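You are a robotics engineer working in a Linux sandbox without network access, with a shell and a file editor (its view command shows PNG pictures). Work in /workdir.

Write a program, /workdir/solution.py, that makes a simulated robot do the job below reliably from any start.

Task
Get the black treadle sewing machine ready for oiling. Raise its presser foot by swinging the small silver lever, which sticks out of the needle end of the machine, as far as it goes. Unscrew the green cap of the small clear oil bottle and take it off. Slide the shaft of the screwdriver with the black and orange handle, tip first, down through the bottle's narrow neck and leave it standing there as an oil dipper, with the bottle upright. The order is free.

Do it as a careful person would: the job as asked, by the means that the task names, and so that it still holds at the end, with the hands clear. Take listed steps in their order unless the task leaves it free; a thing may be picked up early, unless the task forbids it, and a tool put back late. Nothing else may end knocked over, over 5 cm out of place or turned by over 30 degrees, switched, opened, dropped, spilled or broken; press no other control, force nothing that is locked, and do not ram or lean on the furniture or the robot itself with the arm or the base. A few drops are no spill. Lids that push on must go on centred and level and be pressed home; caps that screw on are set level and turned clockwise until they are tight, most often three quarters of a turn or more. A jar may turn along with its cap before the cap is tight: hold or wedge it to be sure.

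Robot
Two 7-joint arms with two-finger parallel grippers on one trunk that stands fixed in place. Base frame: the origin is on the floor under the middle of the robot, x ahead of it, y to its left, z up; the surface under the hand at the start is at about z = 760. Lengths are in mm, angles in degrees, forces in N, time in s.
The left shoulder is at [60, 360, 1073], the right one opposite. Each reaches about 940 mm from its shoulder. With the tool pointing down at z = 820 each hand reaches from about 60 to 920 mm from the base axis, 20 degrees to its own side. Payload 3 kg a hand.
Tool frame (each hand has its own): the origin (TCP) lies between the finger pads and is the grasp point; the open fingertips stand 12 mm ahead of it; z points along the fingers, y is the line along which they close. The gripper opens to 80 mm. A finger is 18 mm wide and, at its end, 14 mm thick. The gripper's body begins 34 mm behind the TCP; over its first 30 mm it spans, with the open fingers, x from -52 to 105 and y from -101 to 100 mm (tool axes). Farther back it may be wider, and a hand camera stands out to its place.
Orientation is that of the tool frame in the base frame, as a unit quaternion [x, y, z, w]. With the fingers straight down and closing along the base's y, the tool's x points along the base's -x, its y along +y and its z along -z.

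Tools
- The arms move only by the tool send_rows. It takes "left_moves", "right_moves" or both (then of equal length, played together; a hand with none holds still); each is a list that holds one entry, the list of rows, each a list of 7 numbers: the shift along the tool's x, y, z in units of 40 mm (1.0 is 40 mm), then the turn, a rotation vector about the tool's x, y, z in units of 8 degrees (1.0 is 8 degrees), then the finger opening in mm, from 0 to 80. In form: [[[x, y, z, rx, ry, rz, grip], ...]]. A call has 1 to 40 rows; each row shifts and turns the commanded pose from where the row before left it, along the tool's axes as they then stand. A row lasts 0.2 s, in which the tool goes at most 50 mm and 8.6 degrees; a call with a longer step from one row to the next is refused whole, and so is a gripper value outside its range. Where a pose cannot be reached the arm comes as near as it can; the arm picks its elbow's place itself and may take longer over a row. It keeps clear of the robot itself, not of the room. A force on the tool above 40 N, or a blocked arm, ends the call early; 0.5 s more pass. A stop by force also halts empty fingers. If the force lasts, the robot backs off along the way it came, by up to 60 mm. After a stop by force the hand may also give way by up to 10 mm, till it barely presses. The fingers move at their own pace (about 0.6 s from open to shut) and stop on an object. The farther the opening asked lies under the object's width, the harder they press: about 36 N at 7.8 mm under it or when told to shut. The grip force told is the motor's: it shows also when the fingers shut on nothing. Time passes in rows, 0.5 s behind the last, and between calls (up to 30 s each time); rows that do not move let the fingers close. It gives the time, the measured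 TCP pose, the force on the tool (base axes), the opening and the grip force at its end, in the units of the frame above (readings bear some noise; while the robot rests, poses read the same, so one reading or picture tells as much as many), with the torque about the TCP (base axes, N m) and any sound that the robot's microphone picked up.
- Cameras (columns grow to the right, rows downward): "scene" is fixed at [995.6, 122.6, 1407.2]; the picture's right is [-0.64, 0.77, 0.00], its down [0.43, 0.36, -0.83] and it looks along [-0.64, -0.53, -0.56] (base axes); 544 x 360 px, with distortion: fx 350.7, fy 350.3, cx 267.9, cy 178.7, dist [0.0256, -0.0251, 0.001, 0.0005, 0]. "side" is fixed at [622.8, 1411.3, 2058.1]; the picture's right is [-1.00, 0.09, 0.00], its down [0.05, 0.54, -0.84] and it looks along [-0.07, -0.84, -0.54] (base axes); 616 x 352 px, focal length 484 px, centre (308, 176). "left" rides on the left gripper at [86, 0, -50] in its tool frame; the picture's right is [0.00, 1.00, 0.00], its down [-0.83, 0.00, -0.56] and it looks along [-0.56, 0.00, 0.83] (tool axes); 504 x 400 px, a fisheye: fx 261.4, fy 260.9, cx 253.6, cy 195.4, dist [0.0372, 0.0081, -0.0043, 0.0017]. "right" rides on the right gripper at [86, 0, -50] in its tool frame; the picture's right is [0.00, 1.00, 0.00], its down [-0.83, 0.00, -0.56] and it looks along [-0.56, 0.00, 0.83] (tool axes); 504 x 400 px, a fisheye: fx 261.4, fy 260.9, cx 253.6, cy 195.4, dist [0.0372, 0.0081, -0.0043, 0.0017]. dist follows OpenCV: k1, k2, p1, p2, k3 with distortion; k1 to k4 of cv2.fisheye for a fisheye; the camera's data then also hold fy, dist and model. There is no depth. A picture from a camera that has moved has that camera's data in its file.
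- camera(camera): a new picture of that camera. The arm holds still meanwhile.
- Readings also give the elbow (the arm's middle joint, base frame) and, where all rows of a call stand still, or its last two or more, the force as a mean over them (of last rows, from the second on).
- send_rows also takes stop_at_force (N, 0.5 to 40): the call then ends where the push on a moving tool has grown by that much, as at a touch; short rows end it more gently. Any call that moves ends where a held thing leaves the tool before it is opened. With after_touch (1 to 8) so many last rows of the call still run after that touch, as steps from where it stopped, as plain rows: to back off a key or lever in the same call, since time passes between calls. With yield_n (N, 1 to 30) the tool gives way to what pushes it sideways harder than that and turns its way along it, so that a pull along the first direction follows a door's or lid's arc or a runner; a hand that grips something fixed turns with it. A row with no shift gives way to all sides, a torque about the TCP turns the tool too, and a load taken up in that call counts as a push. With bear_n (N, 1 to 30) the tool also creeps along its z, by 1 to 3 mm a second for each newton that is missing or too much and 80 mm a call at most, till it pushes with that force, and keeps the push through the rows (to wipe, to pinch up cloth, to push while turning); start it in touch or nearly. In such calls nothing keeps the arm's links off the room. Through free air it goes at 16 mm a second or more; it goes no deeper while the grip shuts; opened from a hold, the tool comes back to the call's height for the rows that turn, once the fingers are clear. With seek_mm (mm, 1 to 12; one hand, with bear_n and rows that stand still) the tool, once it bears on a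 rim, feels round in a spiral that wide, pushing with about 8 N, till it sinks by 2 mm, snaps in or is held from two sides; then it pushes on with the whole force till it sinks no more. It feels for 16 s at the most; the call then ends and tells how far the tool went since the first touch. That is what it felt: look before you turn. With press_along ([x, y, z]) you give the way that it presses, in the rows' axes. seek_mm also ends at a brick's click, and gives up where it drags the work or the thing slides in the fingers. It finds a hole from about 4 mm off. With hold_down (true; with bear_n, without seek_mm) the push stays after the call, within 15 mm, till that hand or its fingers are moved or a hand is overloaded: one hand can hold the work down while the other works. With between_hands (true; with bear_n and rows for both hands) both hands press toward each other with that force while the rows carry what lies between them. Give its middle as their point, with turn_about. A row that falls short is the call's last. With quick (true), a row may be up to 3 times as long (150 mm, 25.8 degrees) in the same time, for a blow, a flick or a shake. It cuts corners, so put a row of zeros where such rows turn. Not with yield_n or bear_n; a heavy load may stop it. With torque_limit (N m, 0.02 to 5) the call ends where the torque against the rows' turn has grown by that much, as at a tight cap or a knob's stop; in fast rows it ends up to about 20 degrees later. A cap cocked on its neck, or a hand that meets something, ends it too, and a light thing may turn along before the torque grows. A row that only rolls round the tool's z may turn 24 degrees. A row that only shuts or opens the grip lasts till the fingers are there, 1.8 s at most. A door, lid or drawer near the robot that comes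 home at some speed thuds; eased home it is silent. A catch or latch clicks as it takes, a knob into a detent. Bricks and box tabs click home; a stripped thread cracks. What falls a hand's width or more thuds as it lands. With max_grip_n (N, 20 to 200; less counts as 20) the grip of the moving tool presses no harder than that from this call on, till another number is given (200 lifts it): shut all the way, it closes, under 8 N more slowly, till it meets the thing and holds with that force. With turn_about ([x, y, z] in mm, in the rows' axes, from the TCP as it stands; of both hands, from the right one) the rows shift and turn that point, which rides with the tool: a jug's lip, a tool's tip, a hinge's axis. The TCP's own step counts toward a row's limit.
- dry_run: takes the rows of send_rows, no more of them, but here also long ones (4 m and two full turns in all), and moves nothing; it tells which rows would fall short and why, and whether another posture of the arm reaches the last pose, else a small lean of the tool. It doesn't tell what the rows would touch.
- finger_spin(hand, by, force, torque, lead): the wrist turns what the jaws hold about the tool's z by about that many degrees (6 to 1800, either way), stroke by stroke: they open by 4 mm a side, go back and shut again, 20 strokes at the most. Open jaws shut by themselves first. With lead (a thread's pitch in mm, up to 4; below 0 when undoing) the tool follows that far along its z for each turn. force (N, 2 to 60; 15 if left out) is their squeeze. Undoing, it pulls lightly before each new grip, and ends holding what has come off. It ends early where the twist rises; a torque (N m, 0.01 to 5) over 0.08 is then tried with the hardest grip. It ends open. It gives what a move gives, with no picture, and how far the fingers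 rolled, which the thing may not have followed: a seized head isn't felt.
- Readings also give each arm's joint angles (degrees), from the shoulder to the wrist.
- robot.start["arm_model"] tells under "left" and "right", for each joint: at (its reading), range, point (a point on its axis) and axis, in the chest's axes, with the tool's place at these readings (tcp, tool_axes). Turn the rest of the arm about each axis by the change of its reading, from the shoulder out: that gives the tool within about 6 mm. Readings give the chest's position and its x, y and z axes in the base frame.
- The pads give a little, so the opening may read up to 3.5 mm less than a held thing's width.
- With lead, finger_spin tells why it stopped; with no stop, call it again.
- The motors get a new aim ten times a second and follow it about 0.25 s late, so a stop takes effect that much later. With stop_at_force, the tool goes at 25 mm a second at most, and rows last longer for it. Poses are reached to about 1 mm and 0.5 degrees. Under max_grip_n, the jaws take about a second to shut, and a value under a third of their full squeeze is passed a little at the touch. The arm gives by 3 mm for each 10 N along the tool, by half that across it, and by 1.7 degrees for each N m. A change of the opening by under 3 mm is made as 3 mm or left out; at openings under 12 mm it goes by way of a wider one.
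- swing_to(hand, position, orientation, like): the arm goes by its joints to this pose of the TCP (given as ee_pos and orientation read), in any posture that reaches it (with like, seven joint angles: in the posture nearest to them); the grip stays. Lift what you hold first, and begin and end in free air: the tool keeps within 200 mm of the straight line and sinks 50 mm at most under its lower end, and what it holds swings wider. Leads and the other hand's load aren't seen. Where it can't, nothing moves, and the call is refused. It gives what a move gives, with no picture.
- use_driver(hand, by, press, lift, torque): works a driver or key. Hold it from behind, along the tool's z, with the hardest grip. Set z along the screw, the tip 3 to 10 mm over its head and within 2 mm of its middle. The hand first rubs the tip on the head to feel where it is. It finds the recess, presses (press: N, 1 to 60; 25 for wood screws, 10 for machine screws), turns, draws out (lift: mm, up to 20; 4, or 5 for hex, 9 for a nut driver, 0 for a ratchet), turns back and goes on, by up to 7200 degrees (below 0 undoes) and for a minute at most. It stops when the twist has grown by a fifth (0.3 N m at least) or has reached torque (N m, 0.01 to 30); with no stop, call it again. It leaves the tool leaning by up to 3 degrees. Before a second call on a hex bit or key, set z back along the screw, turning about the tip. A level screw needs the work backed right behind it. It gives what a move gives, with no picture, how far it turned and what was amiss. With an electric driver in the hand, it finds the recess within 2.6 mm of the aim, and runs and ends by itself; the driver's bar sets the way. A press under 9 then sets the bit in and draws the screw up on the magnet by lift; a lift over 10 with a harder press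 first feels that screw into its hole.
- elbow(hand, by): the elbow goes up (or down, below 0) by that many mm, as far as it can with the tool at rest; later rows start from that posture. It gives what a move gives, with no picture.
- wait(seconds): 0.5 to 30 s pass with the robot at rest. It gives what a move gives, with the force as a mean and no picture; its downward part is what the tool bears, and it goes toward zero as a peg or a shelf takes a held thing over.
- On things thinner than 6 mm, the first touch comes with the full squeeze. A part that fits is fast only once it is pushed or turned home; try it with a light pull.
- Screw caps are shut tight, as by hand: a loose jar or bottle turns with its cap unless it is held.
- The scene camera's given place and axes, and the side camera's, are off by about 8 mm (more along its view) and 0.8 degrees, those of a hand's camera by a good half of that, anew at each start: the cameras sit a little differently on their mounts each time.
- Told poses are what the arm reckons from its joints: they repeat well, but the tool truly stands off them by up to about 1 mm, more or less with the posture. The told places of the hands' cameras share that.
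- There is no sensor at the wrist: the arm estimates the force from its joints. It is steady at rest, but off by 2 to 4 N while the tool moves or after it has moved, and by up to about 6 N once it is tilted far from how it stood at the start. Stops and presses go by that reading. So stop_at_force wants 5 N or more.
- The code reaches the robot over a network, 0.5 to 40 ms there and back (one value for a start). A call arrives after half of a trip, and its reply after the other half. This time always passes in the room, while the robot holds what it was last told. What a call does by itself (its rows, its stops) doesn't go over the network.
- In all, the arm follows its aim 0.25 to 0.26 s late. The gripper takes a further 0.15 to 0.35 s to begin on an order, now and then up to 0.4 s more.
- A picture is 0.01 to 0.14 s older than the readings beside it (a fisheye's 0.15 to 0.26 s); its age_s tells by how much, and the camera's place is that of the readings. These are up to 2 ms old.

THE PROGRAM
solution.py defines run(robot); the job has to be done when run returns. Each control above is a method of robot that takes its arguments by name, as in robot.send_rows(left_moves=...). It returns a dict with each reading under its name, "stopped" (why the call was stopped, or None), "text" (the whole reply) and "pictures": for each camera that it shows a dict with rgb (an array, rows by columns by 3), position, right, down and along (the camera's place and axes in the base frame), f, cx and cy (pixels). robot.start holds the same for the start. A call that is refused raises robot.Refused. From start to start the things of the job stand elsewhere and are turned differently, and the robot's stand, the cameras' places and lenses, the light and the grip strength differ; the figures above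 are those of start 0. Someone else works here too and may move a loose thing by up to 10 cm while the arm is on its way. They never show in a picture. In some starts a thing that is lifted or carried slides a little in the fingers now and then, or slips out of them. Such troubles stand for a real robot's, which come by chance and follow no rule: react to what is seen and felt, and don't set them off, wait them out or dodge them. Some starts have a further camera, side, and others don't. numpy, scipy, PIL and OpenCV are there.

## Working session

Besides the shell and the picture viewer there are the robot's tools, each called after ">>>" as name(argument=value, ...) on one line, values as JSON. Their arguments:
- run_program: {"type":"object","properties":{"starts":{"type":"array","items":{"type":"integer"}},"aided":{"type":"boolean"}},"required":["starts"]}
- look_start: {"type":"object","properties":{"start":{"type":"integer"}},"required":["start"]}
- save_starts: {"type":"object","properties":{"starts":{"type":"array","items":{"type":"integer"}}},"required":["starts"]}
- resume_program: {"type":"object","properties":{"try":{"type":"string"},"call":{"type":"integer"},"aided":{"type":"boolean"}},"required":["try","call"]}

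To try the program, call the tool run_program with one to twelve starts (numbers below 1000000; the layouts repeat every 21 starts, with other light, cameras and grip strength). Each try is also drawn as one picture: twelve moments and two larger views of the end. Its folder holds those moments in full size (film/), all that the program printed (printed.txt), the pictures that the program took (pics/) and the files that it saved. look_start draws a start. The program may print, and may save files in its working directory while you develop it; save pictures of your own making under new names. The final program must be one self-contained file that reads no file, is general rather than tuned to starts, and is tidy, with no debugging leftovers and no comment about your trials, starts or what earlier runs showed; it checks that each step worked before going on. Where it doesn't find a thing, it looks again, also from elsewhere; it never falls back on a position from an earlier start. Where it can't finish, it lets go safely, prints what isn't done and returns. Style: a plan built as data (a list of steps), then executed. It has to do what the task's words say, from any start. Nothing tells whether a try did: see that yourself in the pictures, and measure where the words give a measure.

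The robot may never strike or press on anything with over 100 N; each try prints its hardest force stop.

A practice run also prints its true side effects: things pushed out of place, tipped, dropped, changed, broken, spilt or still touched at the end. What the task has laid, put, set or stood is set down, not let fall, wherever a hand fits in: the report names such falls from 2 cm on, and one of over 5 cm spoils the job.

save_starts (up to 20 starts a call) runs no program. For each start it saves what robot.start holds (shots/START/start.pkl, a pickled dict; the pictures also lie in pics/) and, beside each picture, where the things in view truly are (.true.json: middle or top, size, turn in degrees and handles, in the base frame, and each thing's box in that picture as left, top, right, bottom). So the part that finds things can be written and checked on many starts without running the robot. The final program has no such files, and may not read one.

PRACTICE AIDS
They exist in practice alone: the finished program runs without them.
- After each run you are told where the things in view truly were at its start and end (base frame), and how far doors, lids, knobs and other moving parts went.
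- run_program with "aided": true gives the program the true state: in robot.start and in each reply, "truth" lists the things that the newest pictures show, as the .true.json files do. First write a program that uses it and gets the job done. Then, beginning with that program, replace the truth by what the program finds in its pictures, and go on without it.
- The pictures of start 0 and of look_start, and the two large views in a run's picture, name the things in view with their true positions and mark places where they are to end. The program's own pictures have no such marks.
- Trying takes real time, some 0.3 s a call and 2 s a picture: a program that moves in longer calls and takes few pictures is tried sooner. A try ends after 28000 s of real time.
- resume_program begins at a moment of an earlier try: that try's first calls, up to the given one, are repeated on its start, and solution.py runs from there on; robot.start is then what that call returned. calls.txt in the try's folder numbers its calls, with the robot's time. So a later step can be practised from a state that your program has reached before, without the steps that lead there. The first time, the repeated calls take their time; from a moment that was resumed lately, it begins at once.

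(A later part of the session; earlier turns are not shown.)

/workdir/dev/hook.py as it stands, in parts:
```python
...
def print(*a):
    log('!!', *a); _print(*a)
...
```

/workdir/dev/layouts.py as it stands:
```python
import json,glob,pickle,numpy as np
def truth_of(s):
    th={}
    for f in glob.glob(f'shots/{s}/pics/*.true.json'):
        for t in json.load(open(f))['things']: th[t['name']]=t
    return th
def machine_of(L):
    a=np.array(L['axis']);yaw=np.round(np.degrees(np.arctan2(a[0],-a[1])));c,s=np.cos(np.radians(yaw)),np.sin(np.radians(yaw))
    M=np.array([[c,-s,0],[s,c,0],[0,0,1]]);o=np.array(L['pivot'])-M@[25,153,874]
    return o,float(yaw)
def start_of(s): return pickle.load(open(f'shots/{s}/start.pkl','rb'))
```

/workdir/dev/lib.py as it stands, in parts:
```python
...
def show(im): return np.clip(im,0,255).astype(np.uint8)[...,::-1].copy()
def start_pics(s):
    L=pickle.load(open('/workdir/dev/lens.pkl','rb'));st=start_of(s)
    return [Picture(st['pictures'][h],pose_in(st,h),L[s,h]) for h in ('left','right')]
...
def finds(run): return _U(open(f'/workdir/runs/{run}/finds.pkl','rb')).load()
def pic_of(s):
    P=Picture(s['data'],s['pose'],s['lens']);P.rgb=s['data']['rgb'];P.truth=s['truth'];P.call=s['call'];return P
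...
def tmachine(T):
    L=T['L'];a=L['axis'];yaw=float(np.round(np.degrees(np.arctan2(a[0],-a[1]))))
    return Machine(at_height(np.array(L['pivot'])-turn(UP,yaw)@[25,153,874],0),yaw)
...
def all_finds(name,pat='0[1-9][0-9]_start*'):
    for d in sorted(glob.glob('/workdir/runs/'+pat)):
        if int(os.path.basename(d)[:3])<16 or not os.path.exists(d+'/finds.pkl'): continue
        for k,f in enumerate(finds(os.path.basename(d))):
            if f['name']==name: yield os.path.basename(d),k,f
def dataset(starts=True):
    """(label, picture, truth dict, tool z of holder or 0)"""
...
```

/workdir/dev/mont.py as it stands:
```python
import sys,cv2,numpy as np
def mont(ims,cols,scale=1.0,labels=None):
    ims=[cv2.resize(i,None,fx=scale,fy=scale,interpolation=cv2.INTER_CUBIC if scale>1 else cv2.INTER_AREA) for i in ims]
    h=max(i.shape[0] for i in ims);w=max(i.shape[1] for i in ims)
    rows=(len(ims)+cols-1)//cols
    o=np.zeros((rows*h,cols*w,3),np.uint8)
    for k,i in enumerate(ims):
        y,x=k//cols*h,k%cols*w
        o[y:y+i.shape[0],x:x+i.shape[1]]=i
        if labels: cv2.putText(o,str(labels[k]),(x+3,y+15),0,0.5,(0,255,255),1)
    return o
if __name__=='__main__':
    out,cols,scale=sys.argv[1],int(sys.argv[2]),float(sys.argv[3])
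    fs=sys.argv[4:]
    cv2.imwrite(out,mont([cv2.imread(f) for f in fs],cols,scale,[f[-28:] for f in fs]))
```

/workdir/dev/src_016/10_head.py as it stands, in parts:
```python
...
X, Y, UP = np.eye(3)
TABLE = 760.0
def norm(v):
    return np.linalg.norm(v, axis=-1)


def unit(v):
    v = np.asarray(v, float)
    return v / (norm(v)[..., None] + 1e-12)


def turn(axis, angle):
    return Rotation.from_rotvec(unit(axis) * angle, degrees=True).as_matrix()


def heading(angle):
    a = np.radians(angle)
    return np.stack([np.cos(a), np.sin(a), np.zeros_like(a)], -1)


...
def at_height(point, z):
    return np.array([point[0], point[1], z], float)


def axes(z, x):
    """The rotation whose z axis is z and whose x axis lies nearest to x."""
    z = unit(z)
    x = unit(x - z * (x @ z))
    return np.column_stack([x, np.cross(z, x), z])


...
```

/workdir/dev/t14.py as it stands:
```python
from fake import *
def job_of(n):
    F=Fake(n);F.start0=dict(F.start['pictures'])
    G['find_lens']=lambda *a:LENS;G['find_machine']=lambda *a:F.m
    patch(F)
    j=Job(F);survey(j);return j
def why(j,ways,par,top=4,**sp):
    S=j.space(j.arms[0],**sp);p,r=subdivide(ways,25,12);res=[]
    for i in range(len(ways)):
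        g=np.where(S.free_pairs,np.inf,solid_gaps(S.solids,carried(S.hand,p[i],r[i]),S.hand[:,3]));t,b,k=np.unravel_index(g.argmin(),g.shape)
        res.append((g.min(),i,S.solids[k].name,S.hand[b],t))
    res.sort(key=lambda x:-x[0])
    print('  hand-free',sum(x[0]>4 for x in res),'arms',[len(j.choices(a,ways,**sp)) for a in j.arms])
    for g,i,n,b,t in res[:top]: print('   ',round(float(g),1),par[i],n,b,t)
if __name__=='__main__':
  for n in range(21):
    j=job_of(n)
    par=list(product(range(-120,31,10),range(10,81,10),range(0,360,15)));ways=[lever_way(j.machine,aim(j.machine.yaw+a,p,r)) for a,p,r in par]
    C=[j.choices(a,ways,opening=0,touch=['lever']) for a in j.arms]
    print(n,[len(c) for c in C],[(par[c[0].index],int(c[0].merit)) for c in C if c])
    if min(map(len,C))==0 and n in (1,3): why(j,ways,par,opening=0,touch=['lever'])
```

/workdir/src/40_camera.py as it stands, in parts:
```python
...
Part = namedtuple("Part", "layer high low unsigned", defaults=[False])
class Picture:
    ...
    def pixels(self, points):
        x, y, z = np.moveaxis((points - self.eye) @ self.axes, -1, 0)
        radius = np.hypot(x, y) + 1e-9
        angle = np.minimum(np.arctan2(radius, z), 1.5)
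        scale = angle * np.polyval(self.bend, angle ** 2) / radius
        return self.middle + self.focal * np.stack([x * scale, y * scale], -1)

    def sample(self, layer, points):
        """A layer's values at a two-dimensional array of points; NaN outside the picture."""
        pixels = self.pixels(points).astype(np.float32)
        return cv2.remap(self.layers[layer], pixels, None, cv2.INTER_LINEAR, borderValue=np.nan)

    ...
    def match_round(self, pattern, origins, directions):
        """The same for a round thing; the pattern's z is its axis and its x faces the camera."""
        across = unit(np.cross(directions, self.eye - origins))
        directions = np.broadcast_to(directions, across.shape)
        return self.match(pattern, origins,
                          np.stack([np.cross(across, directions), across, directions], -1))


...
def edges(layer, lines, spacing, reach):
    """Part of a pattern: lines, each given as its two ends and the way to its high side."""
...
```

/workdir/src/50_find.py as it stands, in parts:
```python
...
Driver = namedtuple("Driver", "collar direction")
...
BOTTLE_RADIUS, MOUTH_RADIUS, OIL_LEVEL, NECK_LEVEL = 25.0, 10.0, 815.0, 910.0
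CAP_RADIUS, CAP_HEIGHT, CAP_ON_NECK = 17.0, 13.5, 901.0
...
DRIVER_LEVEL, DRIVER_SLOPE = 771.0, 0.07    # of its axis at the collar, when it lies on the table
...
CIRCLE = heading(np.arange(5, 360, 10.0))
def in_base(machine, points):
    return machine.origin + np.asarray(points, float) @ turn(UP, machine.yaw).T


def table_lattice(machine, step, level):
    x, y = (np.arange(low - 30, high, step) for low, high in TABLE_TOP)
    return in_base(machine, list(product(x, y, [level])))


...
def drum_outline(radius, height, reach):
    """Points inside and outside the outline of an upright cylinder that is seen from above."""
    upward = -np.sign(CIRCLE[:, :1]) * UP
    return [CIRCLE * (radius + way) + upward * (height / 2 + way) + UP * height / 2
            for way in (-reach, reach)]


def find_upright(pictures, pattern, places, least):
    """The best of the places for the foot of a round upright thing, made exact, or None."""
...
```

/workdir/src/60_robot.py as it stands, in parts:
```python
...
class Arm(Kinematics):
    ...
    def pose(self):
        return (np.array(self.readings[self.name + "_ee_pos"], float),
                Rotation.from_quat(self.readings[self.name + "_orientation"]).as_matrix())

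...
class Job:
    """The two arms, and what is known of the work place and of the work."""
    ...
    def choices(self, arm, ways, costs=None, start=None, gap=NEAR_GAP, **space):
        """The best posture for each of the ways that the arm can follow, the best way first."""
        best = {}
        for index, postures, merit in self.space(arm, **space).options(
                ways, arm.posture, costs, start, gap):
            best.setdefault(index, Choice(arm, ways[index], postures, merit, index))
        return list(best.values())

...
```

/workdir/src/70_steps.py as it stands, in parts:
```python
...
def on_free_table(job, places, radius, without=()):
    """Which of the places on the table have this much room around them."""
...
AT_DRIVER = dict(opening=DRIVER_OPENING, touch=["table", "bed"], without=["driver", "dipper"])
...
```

```bash
cd /workdir && wc -l /tmp/t41_a.txt; grep FAIL /tmp/t41_a.txt | tail -n +16 | cut -c1-200; grep -c 'no place' /tmp/t41_a.txt; cat > dev/t44.py <<'E'
from t14 import *
CASES=[(1,(-143,210),(-92,395),152),(1,(-143,210),(-91,268),152),(1,(-143,210),(-171,390),152),(1,(-143,210),(-129,389),152),(13,(-182,225),(1,312),91),(13,(-182,225),(-23,323),91),(13,(-130,250),(-61,276),91),
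(17,(-140,129),(-65,230),25),(17,(-140,129),(-43,254),25),(19,(-170,344),(-235,305),-90),(6,(-153,-11),(-59,239),-149),(14,(-239,3),(-61,400),2),(3,(-141,220),(-173,268),-156)]
def case(c):
    n,b,d,a=c;j=job_of(n);j.bottle=in_base(j.machine,(*b,TABLE));j.driver=Driver(in_base(j.machine,(*d,DRIVER_LEVEL)),unit(heading(a+j.machine.yaw)-UP*DRIVER_SLOPE));j.uncapped=True
    for arm in j.arms: arm.resting=False
    return j
def way2(driver,along,lean,side,tilt,skew,back=70):
    flat=turn(UP,skew)@unit(at_height(driver.direction,0))
    r=turn(flat,tilt)@axes(flat*np.sin(np.radians(lean))-UP*np.cos(np.radians(lean)),flat*side)
    grip=driver.collar+driver.direction*along+UP*2
    return [(grip-r[:,2]*b+UP*up,r) for b,up in ((back,0),(35,0),(0,0),(25,25))]
if __name__=='__main__':
  for c in CASES:
    j=case(c);print(c,'shoulder dist',[int(norm((j.driver.collar-j.driver.direction*50-a.shoulder)[:2])) for a in j.arms])
    par=list(product((-78,-62,-50,-38,-14),range(-60,61,10),(1,-1),(0,),(0,)));ways=[way2(j.driver,*p) for p in par]
    why(j,ways,par,2,**AT_DRIVER)
    for name,par in (('lean',par),('tilt',list(product((-78,-62,-38,-14),range(-60,61,15),(1,-1),(-24,-12,12,24),(0,)))),('skew',list(product((-62,-38,-14),range(-60,61,15),(1,-1),(0,),(-30,-15,15,30))))):
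        ways=[way2(j.driver,*p) for p in par]
        print('  ',name,[(len(C),par[C[0].index],int(C[0].merit)) if C else 0 for C in (j.choices(a,ways,**AT_DRIVER) for a in j.arms)])
E
OMP_NUM_THREADS=1 python3 dev/t44.py
```

```text
252 /tmp/t41_a.txt
FAIL 13 b 4 b[-129.  236.] d[-61. 276.] 91 lever:r37 bottl:r79 cap:l52 ace f:l90 moved 0 t 20 ['pick up the screwdriver: there is no better place for the screwdriver']
FAIL 16 b 4 b[-181.  169.] d[-108.  250.] 134 lever:l62 bottl:l86 cap:r61 ace f:r80 moved 0 t 11 ['pick up the screwdriver: there is no better place for the screwdriver']
FAIL 1 d 5 b[-143.  210.] d[-140.  405.] 152 lever:l46 bottl:r70 cap:l54 ace f:l78 moved 0 t 9 ['pick up the screwdriver: there is no better place for the screwdriver']
FAIL 13 b 5 b[-229.  268.] d[-61. 276.] 91 lever:r50 bottl:r94 cap:l61 ace f:l97 moved 0 t 20 ['pick up the screwdriver: there is no better place for the screwdriver']
0
(1, (-143, 210), (-92, 395), 152) shoulder dist [625, 951]
  hand-free 0 arms [0, 0]
    3.6 (-78, 30, 1, 0, 0) bundle [  0.  90. -45.  14.] 4
    0.3 (-78, 20, 1, 0, 0) bundle [  0.  90. -45.  14.] 4
   lean [0, 0]
   tilt [(9, (-78, 0, 1, -24, 0), 62), 0]
   skew [(6, (-14, 30, 1, 0, -30), 66), 0]
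(1, (-143, 210), (-91, 268), 152) shoulder dist [722, 951]
  hand-free 0 arms [0, 0]
    3.0 (-62, -10, 1, 0, 0) lever [  0. -72. -78.  32.] 4
    1.4 (-50, 0, 1, 0, 0) lever [  0. -72. -78.  32.] 2
   lean [0, 0]
   tilt [(3, (-38, 0, 1, 24, 0), 56), 0]
   skew [(1, (-62, 0, 1, 0, -15), 37), 0]
(1, (-143, 210), (-171, 390), 152) shoulder dist [577, 871]
  hand-free 7 arms [3, 0]
    11.6 (-78, 40, 1, 0, 0) bundle [  0.  90. -45.  14.] 4
    8.6 (-78, 30, 1, 0, 0) bundle [  0.  90. -45.  14.] 4
   lean [(3, (-78, 20, 1, 0, 0), 56), 0]
   tilt [(10, (-62, -15, 1, -24, 0), 54), (2, (-38, -15, 1, -24, 0), 40)]
   skew [(26, (-62, 15, 1, 0, -30), 78), (9, (-14, -30, -1, 0, 30), 61)]
(1, (-143, 210), (-129, 389), 152) shoulder dist [605, 913]
  hand-free 4 arms [1, 0]
    9.6 (-78, 30, 1, 0, 0) bundle [  0.  90. -45.  14.] 4
    6.3 (-78, 20, 1, 0, 0) bundle [  0.  90. -45.  14.] 4
   lean [(1, (-78, 20, 1, 0, 0), 48), 0]
   tilt [(9, (-78, 15, 1, -12, 0), 69), 0]
   skew [(17, (-14, 30, 1, 0, -30), 70), (1, (-14, -45, -1, 0, 30), 26)]
(13, (-182, 225), (1, 312), 91) shoulder dist [875, 839]
  hand-free 1 arms [0, 0]
    8.8 (-14, -40, -1, 0, 0) rags [  0. -35.   2.  11.] 4
    3.0 (-14, -30, -1, 0, 0) rags [  0. -80. -56.  23.] 4
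   lean [0, 0]
   tilt [0, 0]
   skew [(2, (-38, -45, -1, 0, 30), 32), 0]
(13, (-182, 225), (-23, 323), 91) shoulder dist [848, 821]
  hand-free 3 arms [0, 0]
    20.4 (-14, -30, -1, 0, 0) rags [  0. -80. -56.  23.] 4
    12.1 (-14, -20, -1, 0, 0) rags [  0. -80. -56.  23.] 4
   lean [0, 0]
   tilt [(5, (-14, -30, -1, -12, 0), 57), 0]
   skew [(7, (-14, -30, -1, 0, 15), 55), 0]
(13, (-130, 250), (-61, 276), 91) shoulder dist [838, 768]
  hand-free 0 arms [0, 0]
    -2.3 (-14, -50, -1, 0, 0) bottle [  0.  41. -14.  12.] 4
    -3.3 (-14, -40, -1, 0, 0) bottle [  0.  41. -14.  12.] 4
   lean [0, 0]
   tilt [0, 0]
   skew [0, 0]
(17, (-140, 129), (-65, 230), 25) shoulder dist [623, 868]
  hand-free 0 arms [0, 0]
    -0.9 (-38, 10, 1, 0, 0) neck [  0.  72. -78.  32.] 0
    -0.9 (-38, 10, -1, 0, 0) neck [  0. -72. -78.  32.] 0
   lean [0, 0]
   tilt [(4, (-62, -15, -1, -24, 0), 56), 0]
   skew [0, 0]
(17, (-140, 129), (-43, 254), 25) shoulder dist [642, 901]
  hand-free 0 arms [0, 0]
    1.1 (-78, 0, 1, 0, 0) lever [  0.  72. -78.  32.] 2
    1.1 (-78, 0, -1, 0, 0) lever [  0. -72. -78.  32.] 2
   lean [0, 0]
   tilt [(12, (-78, 0, -1, -24, 0), 62), 0]
   skew [(3, (-62, -30, -1, 0, 30), 66), 0]
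(19, (-170, 344), (-235, 305), -90) shoulder dist [622, 677]
  hand-free 4 arms [4, 2]
    11.3 (-78, 30, 1, 0, 0) bottle [  0. -35.   2.  11.] 4
    9.0 (-78, 40, 1, 0, 0) bundle [  0. -72. -78.  32.] 2
   lean [(4, (-78, 30, 1, 0, 0), 66), (2, (-78, 20, 1, 0, 0), 55)]
   tilt [(6, (-78, 30, 1, 12, 0), 65), (5, (-78, 30, 1, 24, 0), 67)]
   skew [(12, (-62, 45, 1, 0, 30), 62), (12, (-62, 45, 1, 0, 30), 65)]
(6, (-153, -11), (-59, 239), -149) shoulder dist [908, 789]
  hand-free 0 arms [0, 0]
    -3.2 (-38, 0, 1, 0, 0) lever [  0. -72. -78.  32.] 2
    -5.7 (-38, 0, -1, 0, 0) rags [ 93.   0. -62.  22.] 4
   lean [0, 0]
   tilt [0, (10, (-62, -15, 1, 24, 0), 54)]
   skew [0, (1, (-14, -45, -1, 0, -30), 53)]
(14, (-239, 3), (-61, 400), 2) shoulder dist [715, 804]
  hand-free 5 arms [5, 5]
    17.2 (-78, 40, 1, 0, 0) table [-39.   0. -52.  16.] 4
    12.7 (-78, 30, 1, 0, 0) bundle [  0. -80. -56.  23.] 4
   lean [(5, (-78, 40, 1, 0, 0), 65), (5, (-78, 40, 1, 0, 0), 65)]
   tilt [(8, (-78, 30, 1, 12, 0), 64), (8, (-78, 30, 1, 12, 0), 64)]
   skew [(9, (-62, 15, -1, 0, 30), 72), (9, (-62, 15, -1, 0, 30), 70)]
(3, (-141, 220), (-173, 268), -156) shoulder dist [749, 732]
  hand-free 20 arms [6, 4]
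    25.0 (-78, 10, -1, 0, 0) bottle [  0.  72. -78.  32.] 4
    22.9 (-78, 20, -1, 0, 0) table [ 93.   0. -62.  22.] 4
   lean [(6, (-78, 0, 1, 0, 0), 52), (4, (-78, 0, 1, 0, 0), 49)]
   tilt [(10, (-78, 15, 1, 12, 0), 75), (4, (-78, 0, 1, 24, 0), 61)]
   skew [(5, (-62, 15, -1, 0, 30), 60), (3, (-38, 15, 1, 0, 15), 32)]
```

```bash
cd /workdir && cp -r src dev/src_017 && cat > dev/t45.py <<'E'
from lib import *
import lib
V={'old':(lambda r,g,b:(g-np.maximum(r,b))/(g+25)*5,0.6),
   'abs':(lambda r,g,b:np.clip((g-np.maximum(r,b))/np.sqrt(g+25)*0.9,-0.2,1.8),0.4),
   'abs2':(lambda r,g,b:np.clip((g-np.maximum(r,b))/np.sqrt(g+25)*1.2,0,1.8),0.4),
   'rg':(lambda r,g,b:np.clip(np.minimum(g-r,2*(g-b))/np.sqrt(g+25)*0.8,0,1.8),0.4)}
items=[]
for run,k,f in all_finds('find_cap'):
    if len(f['args'])>1: continue
    items.append((f'{run[4:]}:{k}',[pic_of(s) for s in f['pictures']],f['truth'],tmachine(f['truth'])))
SH={'hair oil bottle':'B','hair oil cap':'C','cross screwdriver':'D','treadle machine foot lever':'L'}
for s in range(40):
    T={SH.get(k,k):v for k,v in truth_of(s).items()};st=start_of(s);Ps=start_pics(s)
    for h,P in zip(('left','right'),Ps): P.rgb=st['pictures'][h]['rgb']
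    items.append((f'S{s}',Ps,T,tmachine(T)))
pat=lambda reach:[Part("green", *drum_outline(CAP_RADIUS, CAP_HEIGHT, reach))]
for name,(fn,th) in V.items():
    res=[]
    for lab,Ps,T,m in items:
        c=np.array(T['C']['centre'])-UP*7
        for P in Ps: P.layers['green']=np.float32(fn(*cv2.split(cv2.GaussianBlur(np.float32(P.rgb),(0,0),0.6))))
        places=table_lattice(m,7,901);places=places[np.any([P.sample('green',places[None]+UP*8)[0]>th for P in Ps],0)]
        mk=lambda f:max(P.match_round(pat(3),f[None],UP)[0] for P in Ps)
        f=find_upright(Ps,pat,places,-1);far=places[norm(places-c)>45];g=find_upright(Ps,pat,far,-1)
        res.append((lab,99 if f is None else norm(f-c),-1 if f is None else mk(f),0 if g is None or norm(g-c)<30 else mk(g),len(Ps)))
    e=np.array([r[1] for r in res]);m=np.array([r[2] for r in res]);fm=np.array([r[3] for r in res]);near=np.array([r[4]==1 for r in res])
    print(name,len(res),'near err',np.percentile(e[near],[50,90,100]),'far',np.percentile(e[~near],[50,90]),'marks',np.sort(m[e<15])[:6]*100,'false',np.sort(fm)[-5:]*100,[(r[0],int(r[1]),round(float(r[2]),2)) for r in res if r[1]>15])
E
OMP_NUM_THREADS=1 python3 dev/t45.py
```

```text
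old 122 near err [ 2.2  4.3 11.8] far [2.3 4. ] marks [44.8 58.3 59.9 60.1 61.  62.4] false [67.3 67.7 68.6 72.6 72.6] []
abs 122 near err [ 2.1  5.4 17.1] far [2.6 4. ] marks [71.6 77.4 78.2 81.8 82.1 83.4] false [46.  46.8 49.9 50.1 50.7] [('start18:6', 17, 0.46)]
abs2 122 near err [ 2.   4.9 17.1] far [2.8 4.4] marks [67.7 79.8 80.7 83.7 83.9 84.2] false [48.7 49.1 49.9 54.9 58.5] [('start18:6', 17, 0.47)]
rg 122 near err [2.  7.1 9.4] far [2.9 4.6] marks [46.3 54.6 57.4 72.7 73.2 74. ] false [48.5 51.  52.5 54.4 59.9] []
```

```bash
cd /workdir && cat > dev/t42.py <<'E'
from lib import *
ims=[]
for r,k in (('017_start18',6),('017_start16',6),('017_start10',6),('017_start12',6),('017_start15',5),('017_start17',5)):
    f=finds(r)[k];P=pic_of(f['pictures'][0]);im=show(P.rgb);c=np.array(P.truth['C']['centre'])-UP*7
    print(f['name'],P.eye-c)
    for p in P.pixels(np.vstack([c+CIRCLE*17,c+CIRCLE*17+UP*13.5])): cv2.circle(im,tuple(p.round().astype(int)),0,(0,0,255))
    ims.append(im)
cv2.imwrite('view/a.png',np.vstack([np.hstack(ims[:3]),np.hstack(ims[3:])]))
E
python3 dev/t42.py
```

```text
find_cap [-81.8  27.3  12.5]
find_cap [-96.   -1.2  18.2]
find_cap [-96.4  -4.   17.2]
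find_cap [-80.5  58.3  17. ]
find_oil [-82.2  64.3  18.7]
find_oil [-99.8  -0.9  22.3]
```

View /workdir/view/a.png

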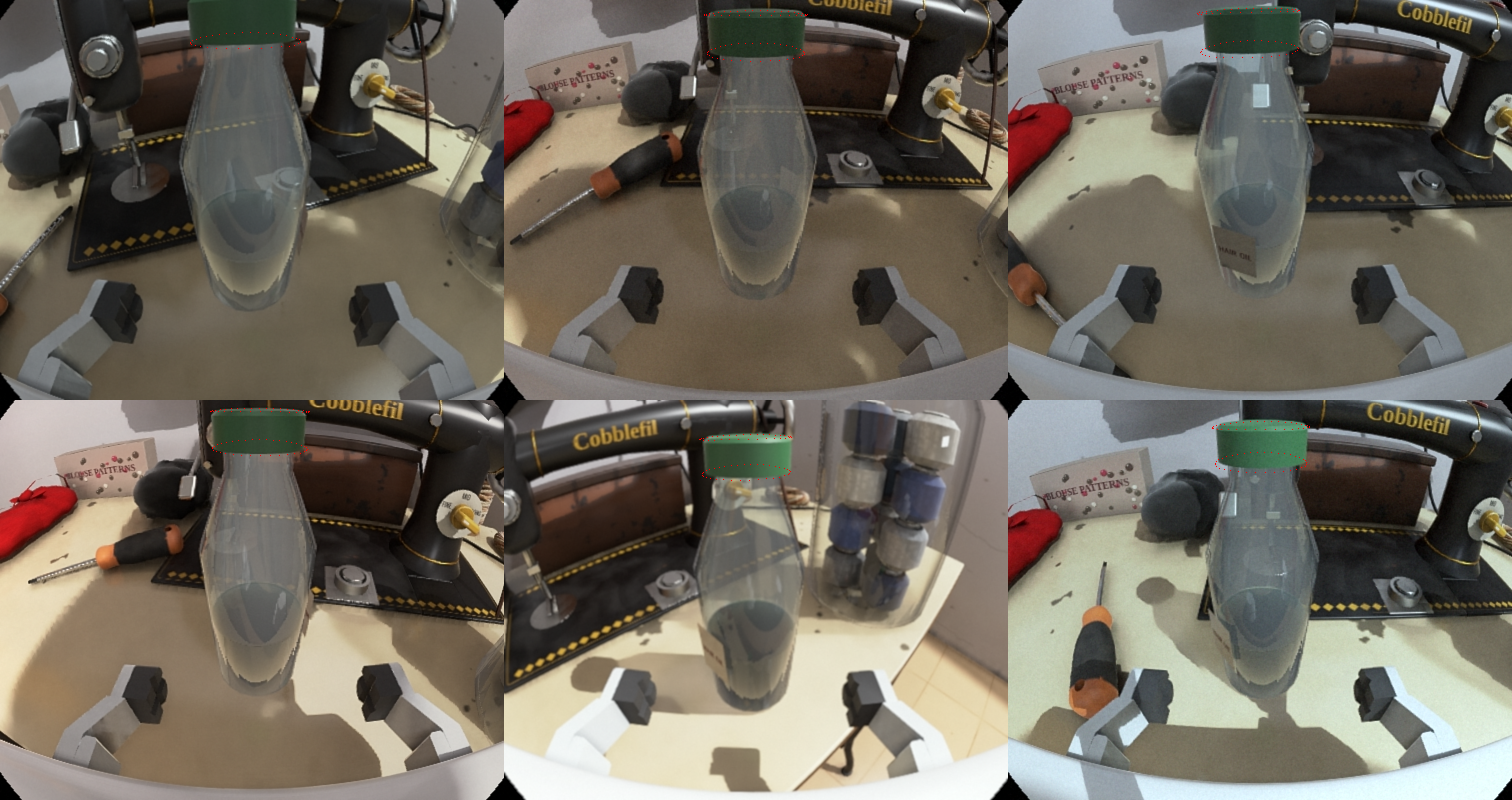

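```bash
cd /workdir && grep -A14 '== hold the bottle' runs/017_start18/log.txt | grep -v swing | cut -c1-120 | head -24; cat dev/mkset.py; cat > dev/t46.py <<'E'
from lib import *
ims=[]
for r,k in (('017_start15',4),('017_start17',4),('017_start12',4),('017_start20',12),('017_start19',4),('017_start16',4),('017_start9',4)):
    f=finds(r)[k];P=pic_of(f['pictures'][0]);c=at_height(P.truth['B']['centre'],760)
    across=unit(np.cross(UP,P.eye-c));S=3
    g=np.stack(np.meshgrid(np.arange(-35,35,1/S),np.arange(165,-25,-1/S)),-1);pts=c+g[...,:1]*across+g[...,1:]*UP
    im=show(cv2.remap(P.rgb,P.pixels(pts).astype(np.float32),None,cv2.INTER_CUBIC)*1.3)
    for z in range(0,161,10): cv2.line(im,(0,(165-z)*S),(8 if z%50 else 16,(165-z)*S),(0,255,0))
    for x in (-25,25,-12,12):
        for z in range(0,161,10): cv2.circle(im,((35+x)*S,(165-z)*S),1,(0,0,255))
    print(f['name'],P.eye-c);ims.append(im)
cv2.imwrite('view/a.png',np.hstack(ims))
E
python3 dev/t46.py
```

```text
== hold the bottle
   travel the bottle 5 best 60
28 54.3 R331 l camer   [ 602.7 -215.4  878.6] w 80.1 F [0.  0.1 2.6]   
   > find_cap 4 ('err', array([ 3.4, -0.9,  0. ]))
29 56.5 R341 l send_ 4  [ 645.3 -231.1  828.3] w 80.1 F [-1.5  0.2  0. ]   
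31 57.5 R349 l camer   [ 645.3 -231.2  828.6] w 80.1 F [-1.5  0.3  0. ]   
   > find_oil 5 None
--
== hold the bottle
   travel the bottle 5 best 80
38 65.0 R395 l camer   [ 603.3 -216.   878.6] w 80.1 F [-0.8 -0.6  1.2]   
   > find_cap 8 ('err', array([ 3.4, -0.6,  0. ]))
39 66.4 R402 l send_ 4  [ 645.3 -231.4  828.2] w 80.1 F [-2.1  0.6  1.6]   
41 67.4 R410 l camer   [ 645.4 -231.3  828.5] w 80.1 F [-2.2 -0.1  1.7]   
   > find_oil 9 None
42 70.6 R425 l send_ 13 9 [ 702.4 -252.4  818.9] w 80.1 F [-1.  -0.7  3. ]   
43 72.5 R436 l send_ 2  [ 703.2 -252.9  818.5] w 48.9 F [-1.2 -1.6  1.6]   
== unscrew the cap
   travel the cap 1 best 55
46 78.4 R477 r send_ 2  [ 703.4 -252.4  991.4] w 49.9 F [-0.5 -1.7  1. ]   
from lib import *
S=[];seen=set()
for d in sorted(glob.glob('/workdir/runs/0[1-9][0-9]_start*')):
    n=os.path.basename(d)
    if int(n[:3])<16 or not os.path.exists(d+'/finds.pkl'): continue
    last=None
    for k,f in enumerate(finds(n)):
        for s in f['pictures']:
            key=(n,tuple(np.round(s['pose'][0]/6)),tuple(np.round(np.array(s['truth']['D']['centre'])/8)) if 'D' in s['truth'] else 0)
            if key in seen or (n,s['call']) in seen: continue
            seen.add(key);seen.add((n,s['call']))
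            S.append(dict(run=n,k=k,name=f['name'],s=s,truth=f['truth']))
pickle.dump(S,open('/workdir/dev/set.pkl','wb'));print(len(S))
from collections import Counter;print(Counter(x['name'] for x in S))
find_cap [-117.9   92.9  209.1]
find_cap [-144.2   -4.6  213.5]
find_cap [-117.8   85.4  207.5]
find_oil [-234.7  -87.3  260.3]
find_cap [ -53.7 -139.4  215.8]
find_cap [-144.2    0.   208.7]
find_cap [-126.   -37.6  205.2]
```

View /workdir/view/a.png

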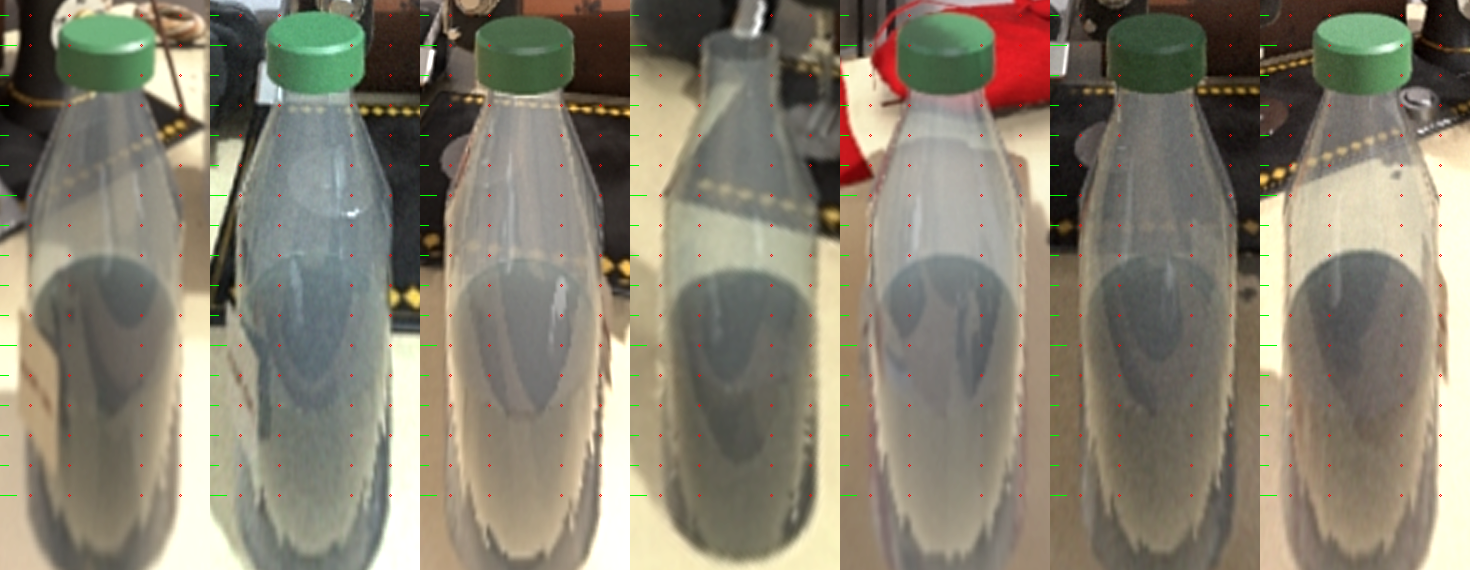

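```bash
cd /workdir && python3 dev/mkset.py && cat > dev/t47.py <<'E'
from lib import *
D=[]
for lab,P,T in dataset():
    if 'B' not in T or 'L' not in T: continue
    b=at_height(T['B']['centre'],760);px=P.pixels(b+np.outer((0,60,130),UP));v=b+UP*70-P.eye
    if not((px>[25,10])&(px<[480,330])).all() or norm(v)>650: continue
    dip=np.degrees(np.arcsin(-unit(v)[2]))
    if dip>72: continue
    r,g,bl=cv2.split(cv2.GaussianBlur(np.float32(P.rgb),(0,0),0.6))
    P.layers['blue']=(bl-r)/(r+bl+30)*12
    P.layers['pale']=-np.abs(bl-r)/(r+bl+30)*12
    D.append((lab,P,T,b,norm(v),dip))
print(len(D))
def sides(layer,reach,zs=(8,96)):
    return edges(layer,[l for s in (1,-1) for l in (((0,s*25,zs[0]),(0,s*25,zs[1]),(0,-s,0)),((0,s*24,101),(0,s*13.5,131),(0,-s,0)))],6,reach)
def oil(reach): return Part("light", *drum_outline(BOTTLE_RADIUS - 1.5, OIL_LEVEL - TABLE, reach)[::-1])
def half(layer,sign,z,radius,reach):
    c=CIRCLE[CIRCLE[:,0]*sign>0];return Part(layer,*(c*(radius+w)+UP*(z-sign*w) for w in (-reach,reach)))
def neg(p): return p._replace(high=p.low,low=p.high)
def uns(p): return p._replace(unsigned=True)
def cat(*ps): return ps[0]._replace(high=np.vstack([p.high for p in ps]),low=np.vstack([p.low for p in ps]))
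def outline(layer,r): return cat(sides(layer,r),half(layer,1,2,24.5,r))
V={'old':lambda r:[oil(r)],
 'blue':lambda r:[outline('blue',r)],
 'blue+oil':lambda r:[outline('blue',r),oil(r)],
 'blue+uns+oil':lambda r:[outline('blue',r),uns(outline('light',r)),oil(r)],
 'blue+uns+top':lambda r:[outline('blue',r),uns(outline('light',r)),neg(half('light',-1,55,23.5,r))],
 'blue2+oil':lambda r:[outline('blue',r),outline('blue',r),oil(r)],
 'blue+oil+bluetop':lambda r:[outline('blue',r),oil(r),half('blue',-1,55,23.5,r)],
}
if __name__=='__main__':
 for name,pat in V.items():
    res=[]
    for lab,P,T,b,d,dip in D:
        m=tmachine(T);j=Job.__new__(Job);j.machine=m;j.bottle=j.cap=j.driver=j.driver_home=None
        places=table_lattice(m,6,TABLE);places=places[norm(places-b)<130];places=places[on_free_table(j,places,15)]
        mk=lambda f:P.match_round(pat(3),f[None],UP)[0]
        f=find_upright([P],pat,places,-1);g=find_upright([P],pat,places[norm(places-b)>45],-1)
        res.append((lab,norm(f-b),mk(f),0 if norm(g-b)<30 else mk(g),d))
    e,m,fm,d=(np.array([r[k] for r in res]) for k in (1,2,3,4))
    print(name,'wrong',(e>15).sum(),'err',np.percentile(e[e<15],[50,90]),'near',np.percentile(e[d<260],[50,90]),'marks',np.percentile(m[e<15],[2,10,50])*100,'false',np.percentile(fm,[50,90,98])*100,[(r[0],int(r[1]),round(float(r[2]),2)) for r in res if r[1]>15][:8],flush=True)
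E
OMP_NUM_THREADS=1 python3 dev/t47.py
```

```text
302
Counter({'find_cap': 52, 'find_lying_driver': 50, 'find_machine': 49, 'find_oil': 49, 'find_neck': 37, 'find_raised_driver': 33, 'shows': 13, 'find_dipper': 11, 'slide': 8})
224
old wrong 54 err [2.8 5.9] near [  5.6 111.3] marks [43.3 49.9 72.5] false [35.2 60.2 71.7] [('start0:5:cap', 44, 0.64), ('start1:4:cap', 110, 0.61), ('start1:5:cap', 52, 0.6), ('start13:5:cap', 53, 0.7), ('start3:6:cap', 120, 0.51), ('start3:7:cap', 52, 0.59), ('start4:4:cap', 115, 0.4), ('start4:5:cap', 57, 0.73)]
blue wrong 186 err [1.9 8.1] near [38.6 77. ] marks [23.3 33.4 48. ] false [32.2 41.5 48.8] [('start0:0:mach', 45, 0.36), ('start0:3:mach', 50, 0.32), ('start0:4:cap', 44, 0.42), ('start0:5:cap', 47, 0.3), ('start0:8:oil', 48, 0.33), ('start0:10:rais', 33, 0.3), ('start1:0:mach', 42, 0.35), ('start1:3:mach', 39, 0.42)]
blue+oil wrong 45 err [3.  6.1] near [ 3.4 70.3] marks [30.8 35.9 43.6] false [26.3 35.4 42.8] [('start0:5:cap', 56, 0.34), ('start1:5:cap', 122, 0.27), ('start13:0:mach', 30, 0.37), ('start13:5:cap', 53, 0.33), ('start16:6:cap', 69, 0.3), ('start3:7:cap', 53, 0.27), ('start4:5:cap', 57, 0.39), ('start5:6:cap', 22, 0.28)]
blue+uns+oil wrong 30 err [2.8 5.5] near [ 3.1 51.6] marks [37.7 40.8 48.4] false [29.7 36.6 40.6] [('start0:5:cap', 56, 0.39), ('start1:5:cap', 15, 0.31), ('start13:0:mach', 30, 0.42), ('start13:5:cap', 24, 0.29), ('start3:6:cap', 120, 0.37), ('start3:7:cap', 23, 0.33), ('start5:6:cap', 20, 0.3), ('start6:6:cap', 75, 0.39)]
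blue+uns+top wrong 35 err [3.2 6.1] near [ 3.8 71.7] marks [35.3 39.6 47. ] false [29.9 41.4 44.5] [('start0:5:cap', 47, 0.43), ('start1:5:cap', 100, 0.39), ('start13:5:cap', 54, 0.41), ('start16:6:cap', 67, 0.39), ('start3:7:cap', 58, 0.38), ('start4:5:cap', 58, 0.43), ('start5:6:cap', 22, 0.36), ('start6:6:cap', 70, 0.44)]
blue2+oil wrong 86 err [3.1 6.5] near [ 4.4 69.2] marks [25.9 29.3 39.7] false [26.7 33.5 39.6] [('start0:0:mach', 39, 0.26), ('start0:3:mach', 85, 0.3), ('start0:4:cap', 43, 0.3), ('start0:5:cap', 18, 0.26), ('start1:3:mach', 36, 0.34), ('start1:5:cap', 16, 0.29), ('start13:0:mach', 30, 0.32), ('start13:5:cap', 78, 0.32)]
blue+oil+bluetop wrong 49 err [3.7 6.7] near [  5.7 114. ] marks [30.4 34.3 45.3] false [26.7 43.5 52.3] [('start0:3:mach', 77, 0.34), ('start0:5:cap', 57, 0.26), ('start1:5:cap', 67, 0.53), ('start13:0:mach', 65, 0.44), ('start13:5:cap', 52, 0.39), ('start16:6:cap', 67, 0.34), ('start3:4:mach', 111, 0.37), ('start3:5:mach', 114, 0.42)]
```

```bash
cd /workdir && cat > dev/t48.py <<'E'
from t47 import *
D=[x for x in D if not(x[1].pose[1][2,2]<-0.97 and norm((x[1].pose[0]-x[3])[:2])<15)]
print(len(D))
def sidesonly(layer,r): return sides(layer,r)
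V={'old':V['old'],'blue+uns+oil':V['blue+uns+oil'],
 'uns+oil':lambda r:[uns(outline('light',r)),oil(r)],
 'uns2+oil':lambda r:[uns(outline('light',r)),uns(outline('light',r)),oil(r)],
 'gold+uns+oil':lambda r:[neg(outline('gold',r)),uns(outline('light',r)),oil(r)],
 'gold+uns2+oil':lambda r:[neg(outline('gold',r)),uns(outline('light',r)),uns(outline('light',r)),oil(r)],
 'goldoil+uns+oil':lambda r:[oil(r)._replace(layer='gold'),uns(outline('light',r)),oil(r)],
 'gold+goldoil+uns+oil':lambda r:[neg(outline('gold',r)),oil(r)._replace(layer='gold'),uns(outline('light',r)),oil(r)],
}
rng=np.random.default_rng(0)
for name,pat in V.items():
    res=[];loc=[];gone=[]
    for lab,P,T,b,d,dip in D:
        m=tmachine(T);j=Job.__new__(Job);j.machine=m;j.bottle=j.cap=j.driver=j.driver_home=None
        places=table_lattice(m,6,TABLE);places=places[norm(places-b)<130];places=places[on_free_table(j,places,15)]
        mk=lambda f:P.match_round(pat(3),f[None],UP)[0]
        f=find_upright([P],pat,places,-1);res.append((lab,norm(f-b),mk(f),d))
        f=find_upright([P],pat,b[None]+[1,1,0],-1);loc.append((norm(f-b),mk(f),d))
        far=places[(norm(places-b)>50)&(norm(places-b)<100)]
        for p in far[np.random.default_rng(0).choice(len(far),3)]:
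            f=find_upright([P],pat,p[None],-1);gone.append(mk(f) if norm(f-p)<10 else -1)
    e,m,d=(np.array([r[k] for r in res]) for k in (1,2,3));loc=np.array(loc);th=np.percentile(gone,97)
    print(name,'wrong far',(e[d>260]>15).sum(),'of',(d>260).sum(),'near',(e[d<=260]>15).sum(),'of',(d<=260).sum(),'th97 %.2f'%th,'local fails far/near',[int((((loc[:,1]<th)|(loc[:,0]>10))&k).sum()) for k in (d>260,d<=260)],flush=True)
E
OMP_NUM_THREADS=1 python3 dev/t48.py
```

```text
224
203
old wrong far 13 of 137 near 23 of 66 th97 0.30 local fails far/near [1, 10]
blue+uns+oil wrong far 9 of 137 near 2 of 66 th97 0.22 local fails far/near [0, 0]
uns+oil wrong far 6 of 137 near 17 of 66 th97 0.29 local fails far/near [0, 0]
uns2+oil wrong far 6 of 137 near 14 of 66 th97 0.30 local fails far/near [1, 2]
gold+uns+oil wrong far 5 of 137 near 12 of 66 th97 0.20 local fails far/near [0, 0]
gold+uns2+oil wrong far 9 of 137 near 13 of 66 th97 0.23 local fails far/near [0, 0]
goldoil+uns+oil wrong far 4 of 137 near 12 of 66 th97 0.22 local fails far/near [0, 0]
gold+goldoil+uns+oil wrong far 4 of 137 near 9 of 66 th97 0.19 local fails far/near [0, 0]
```

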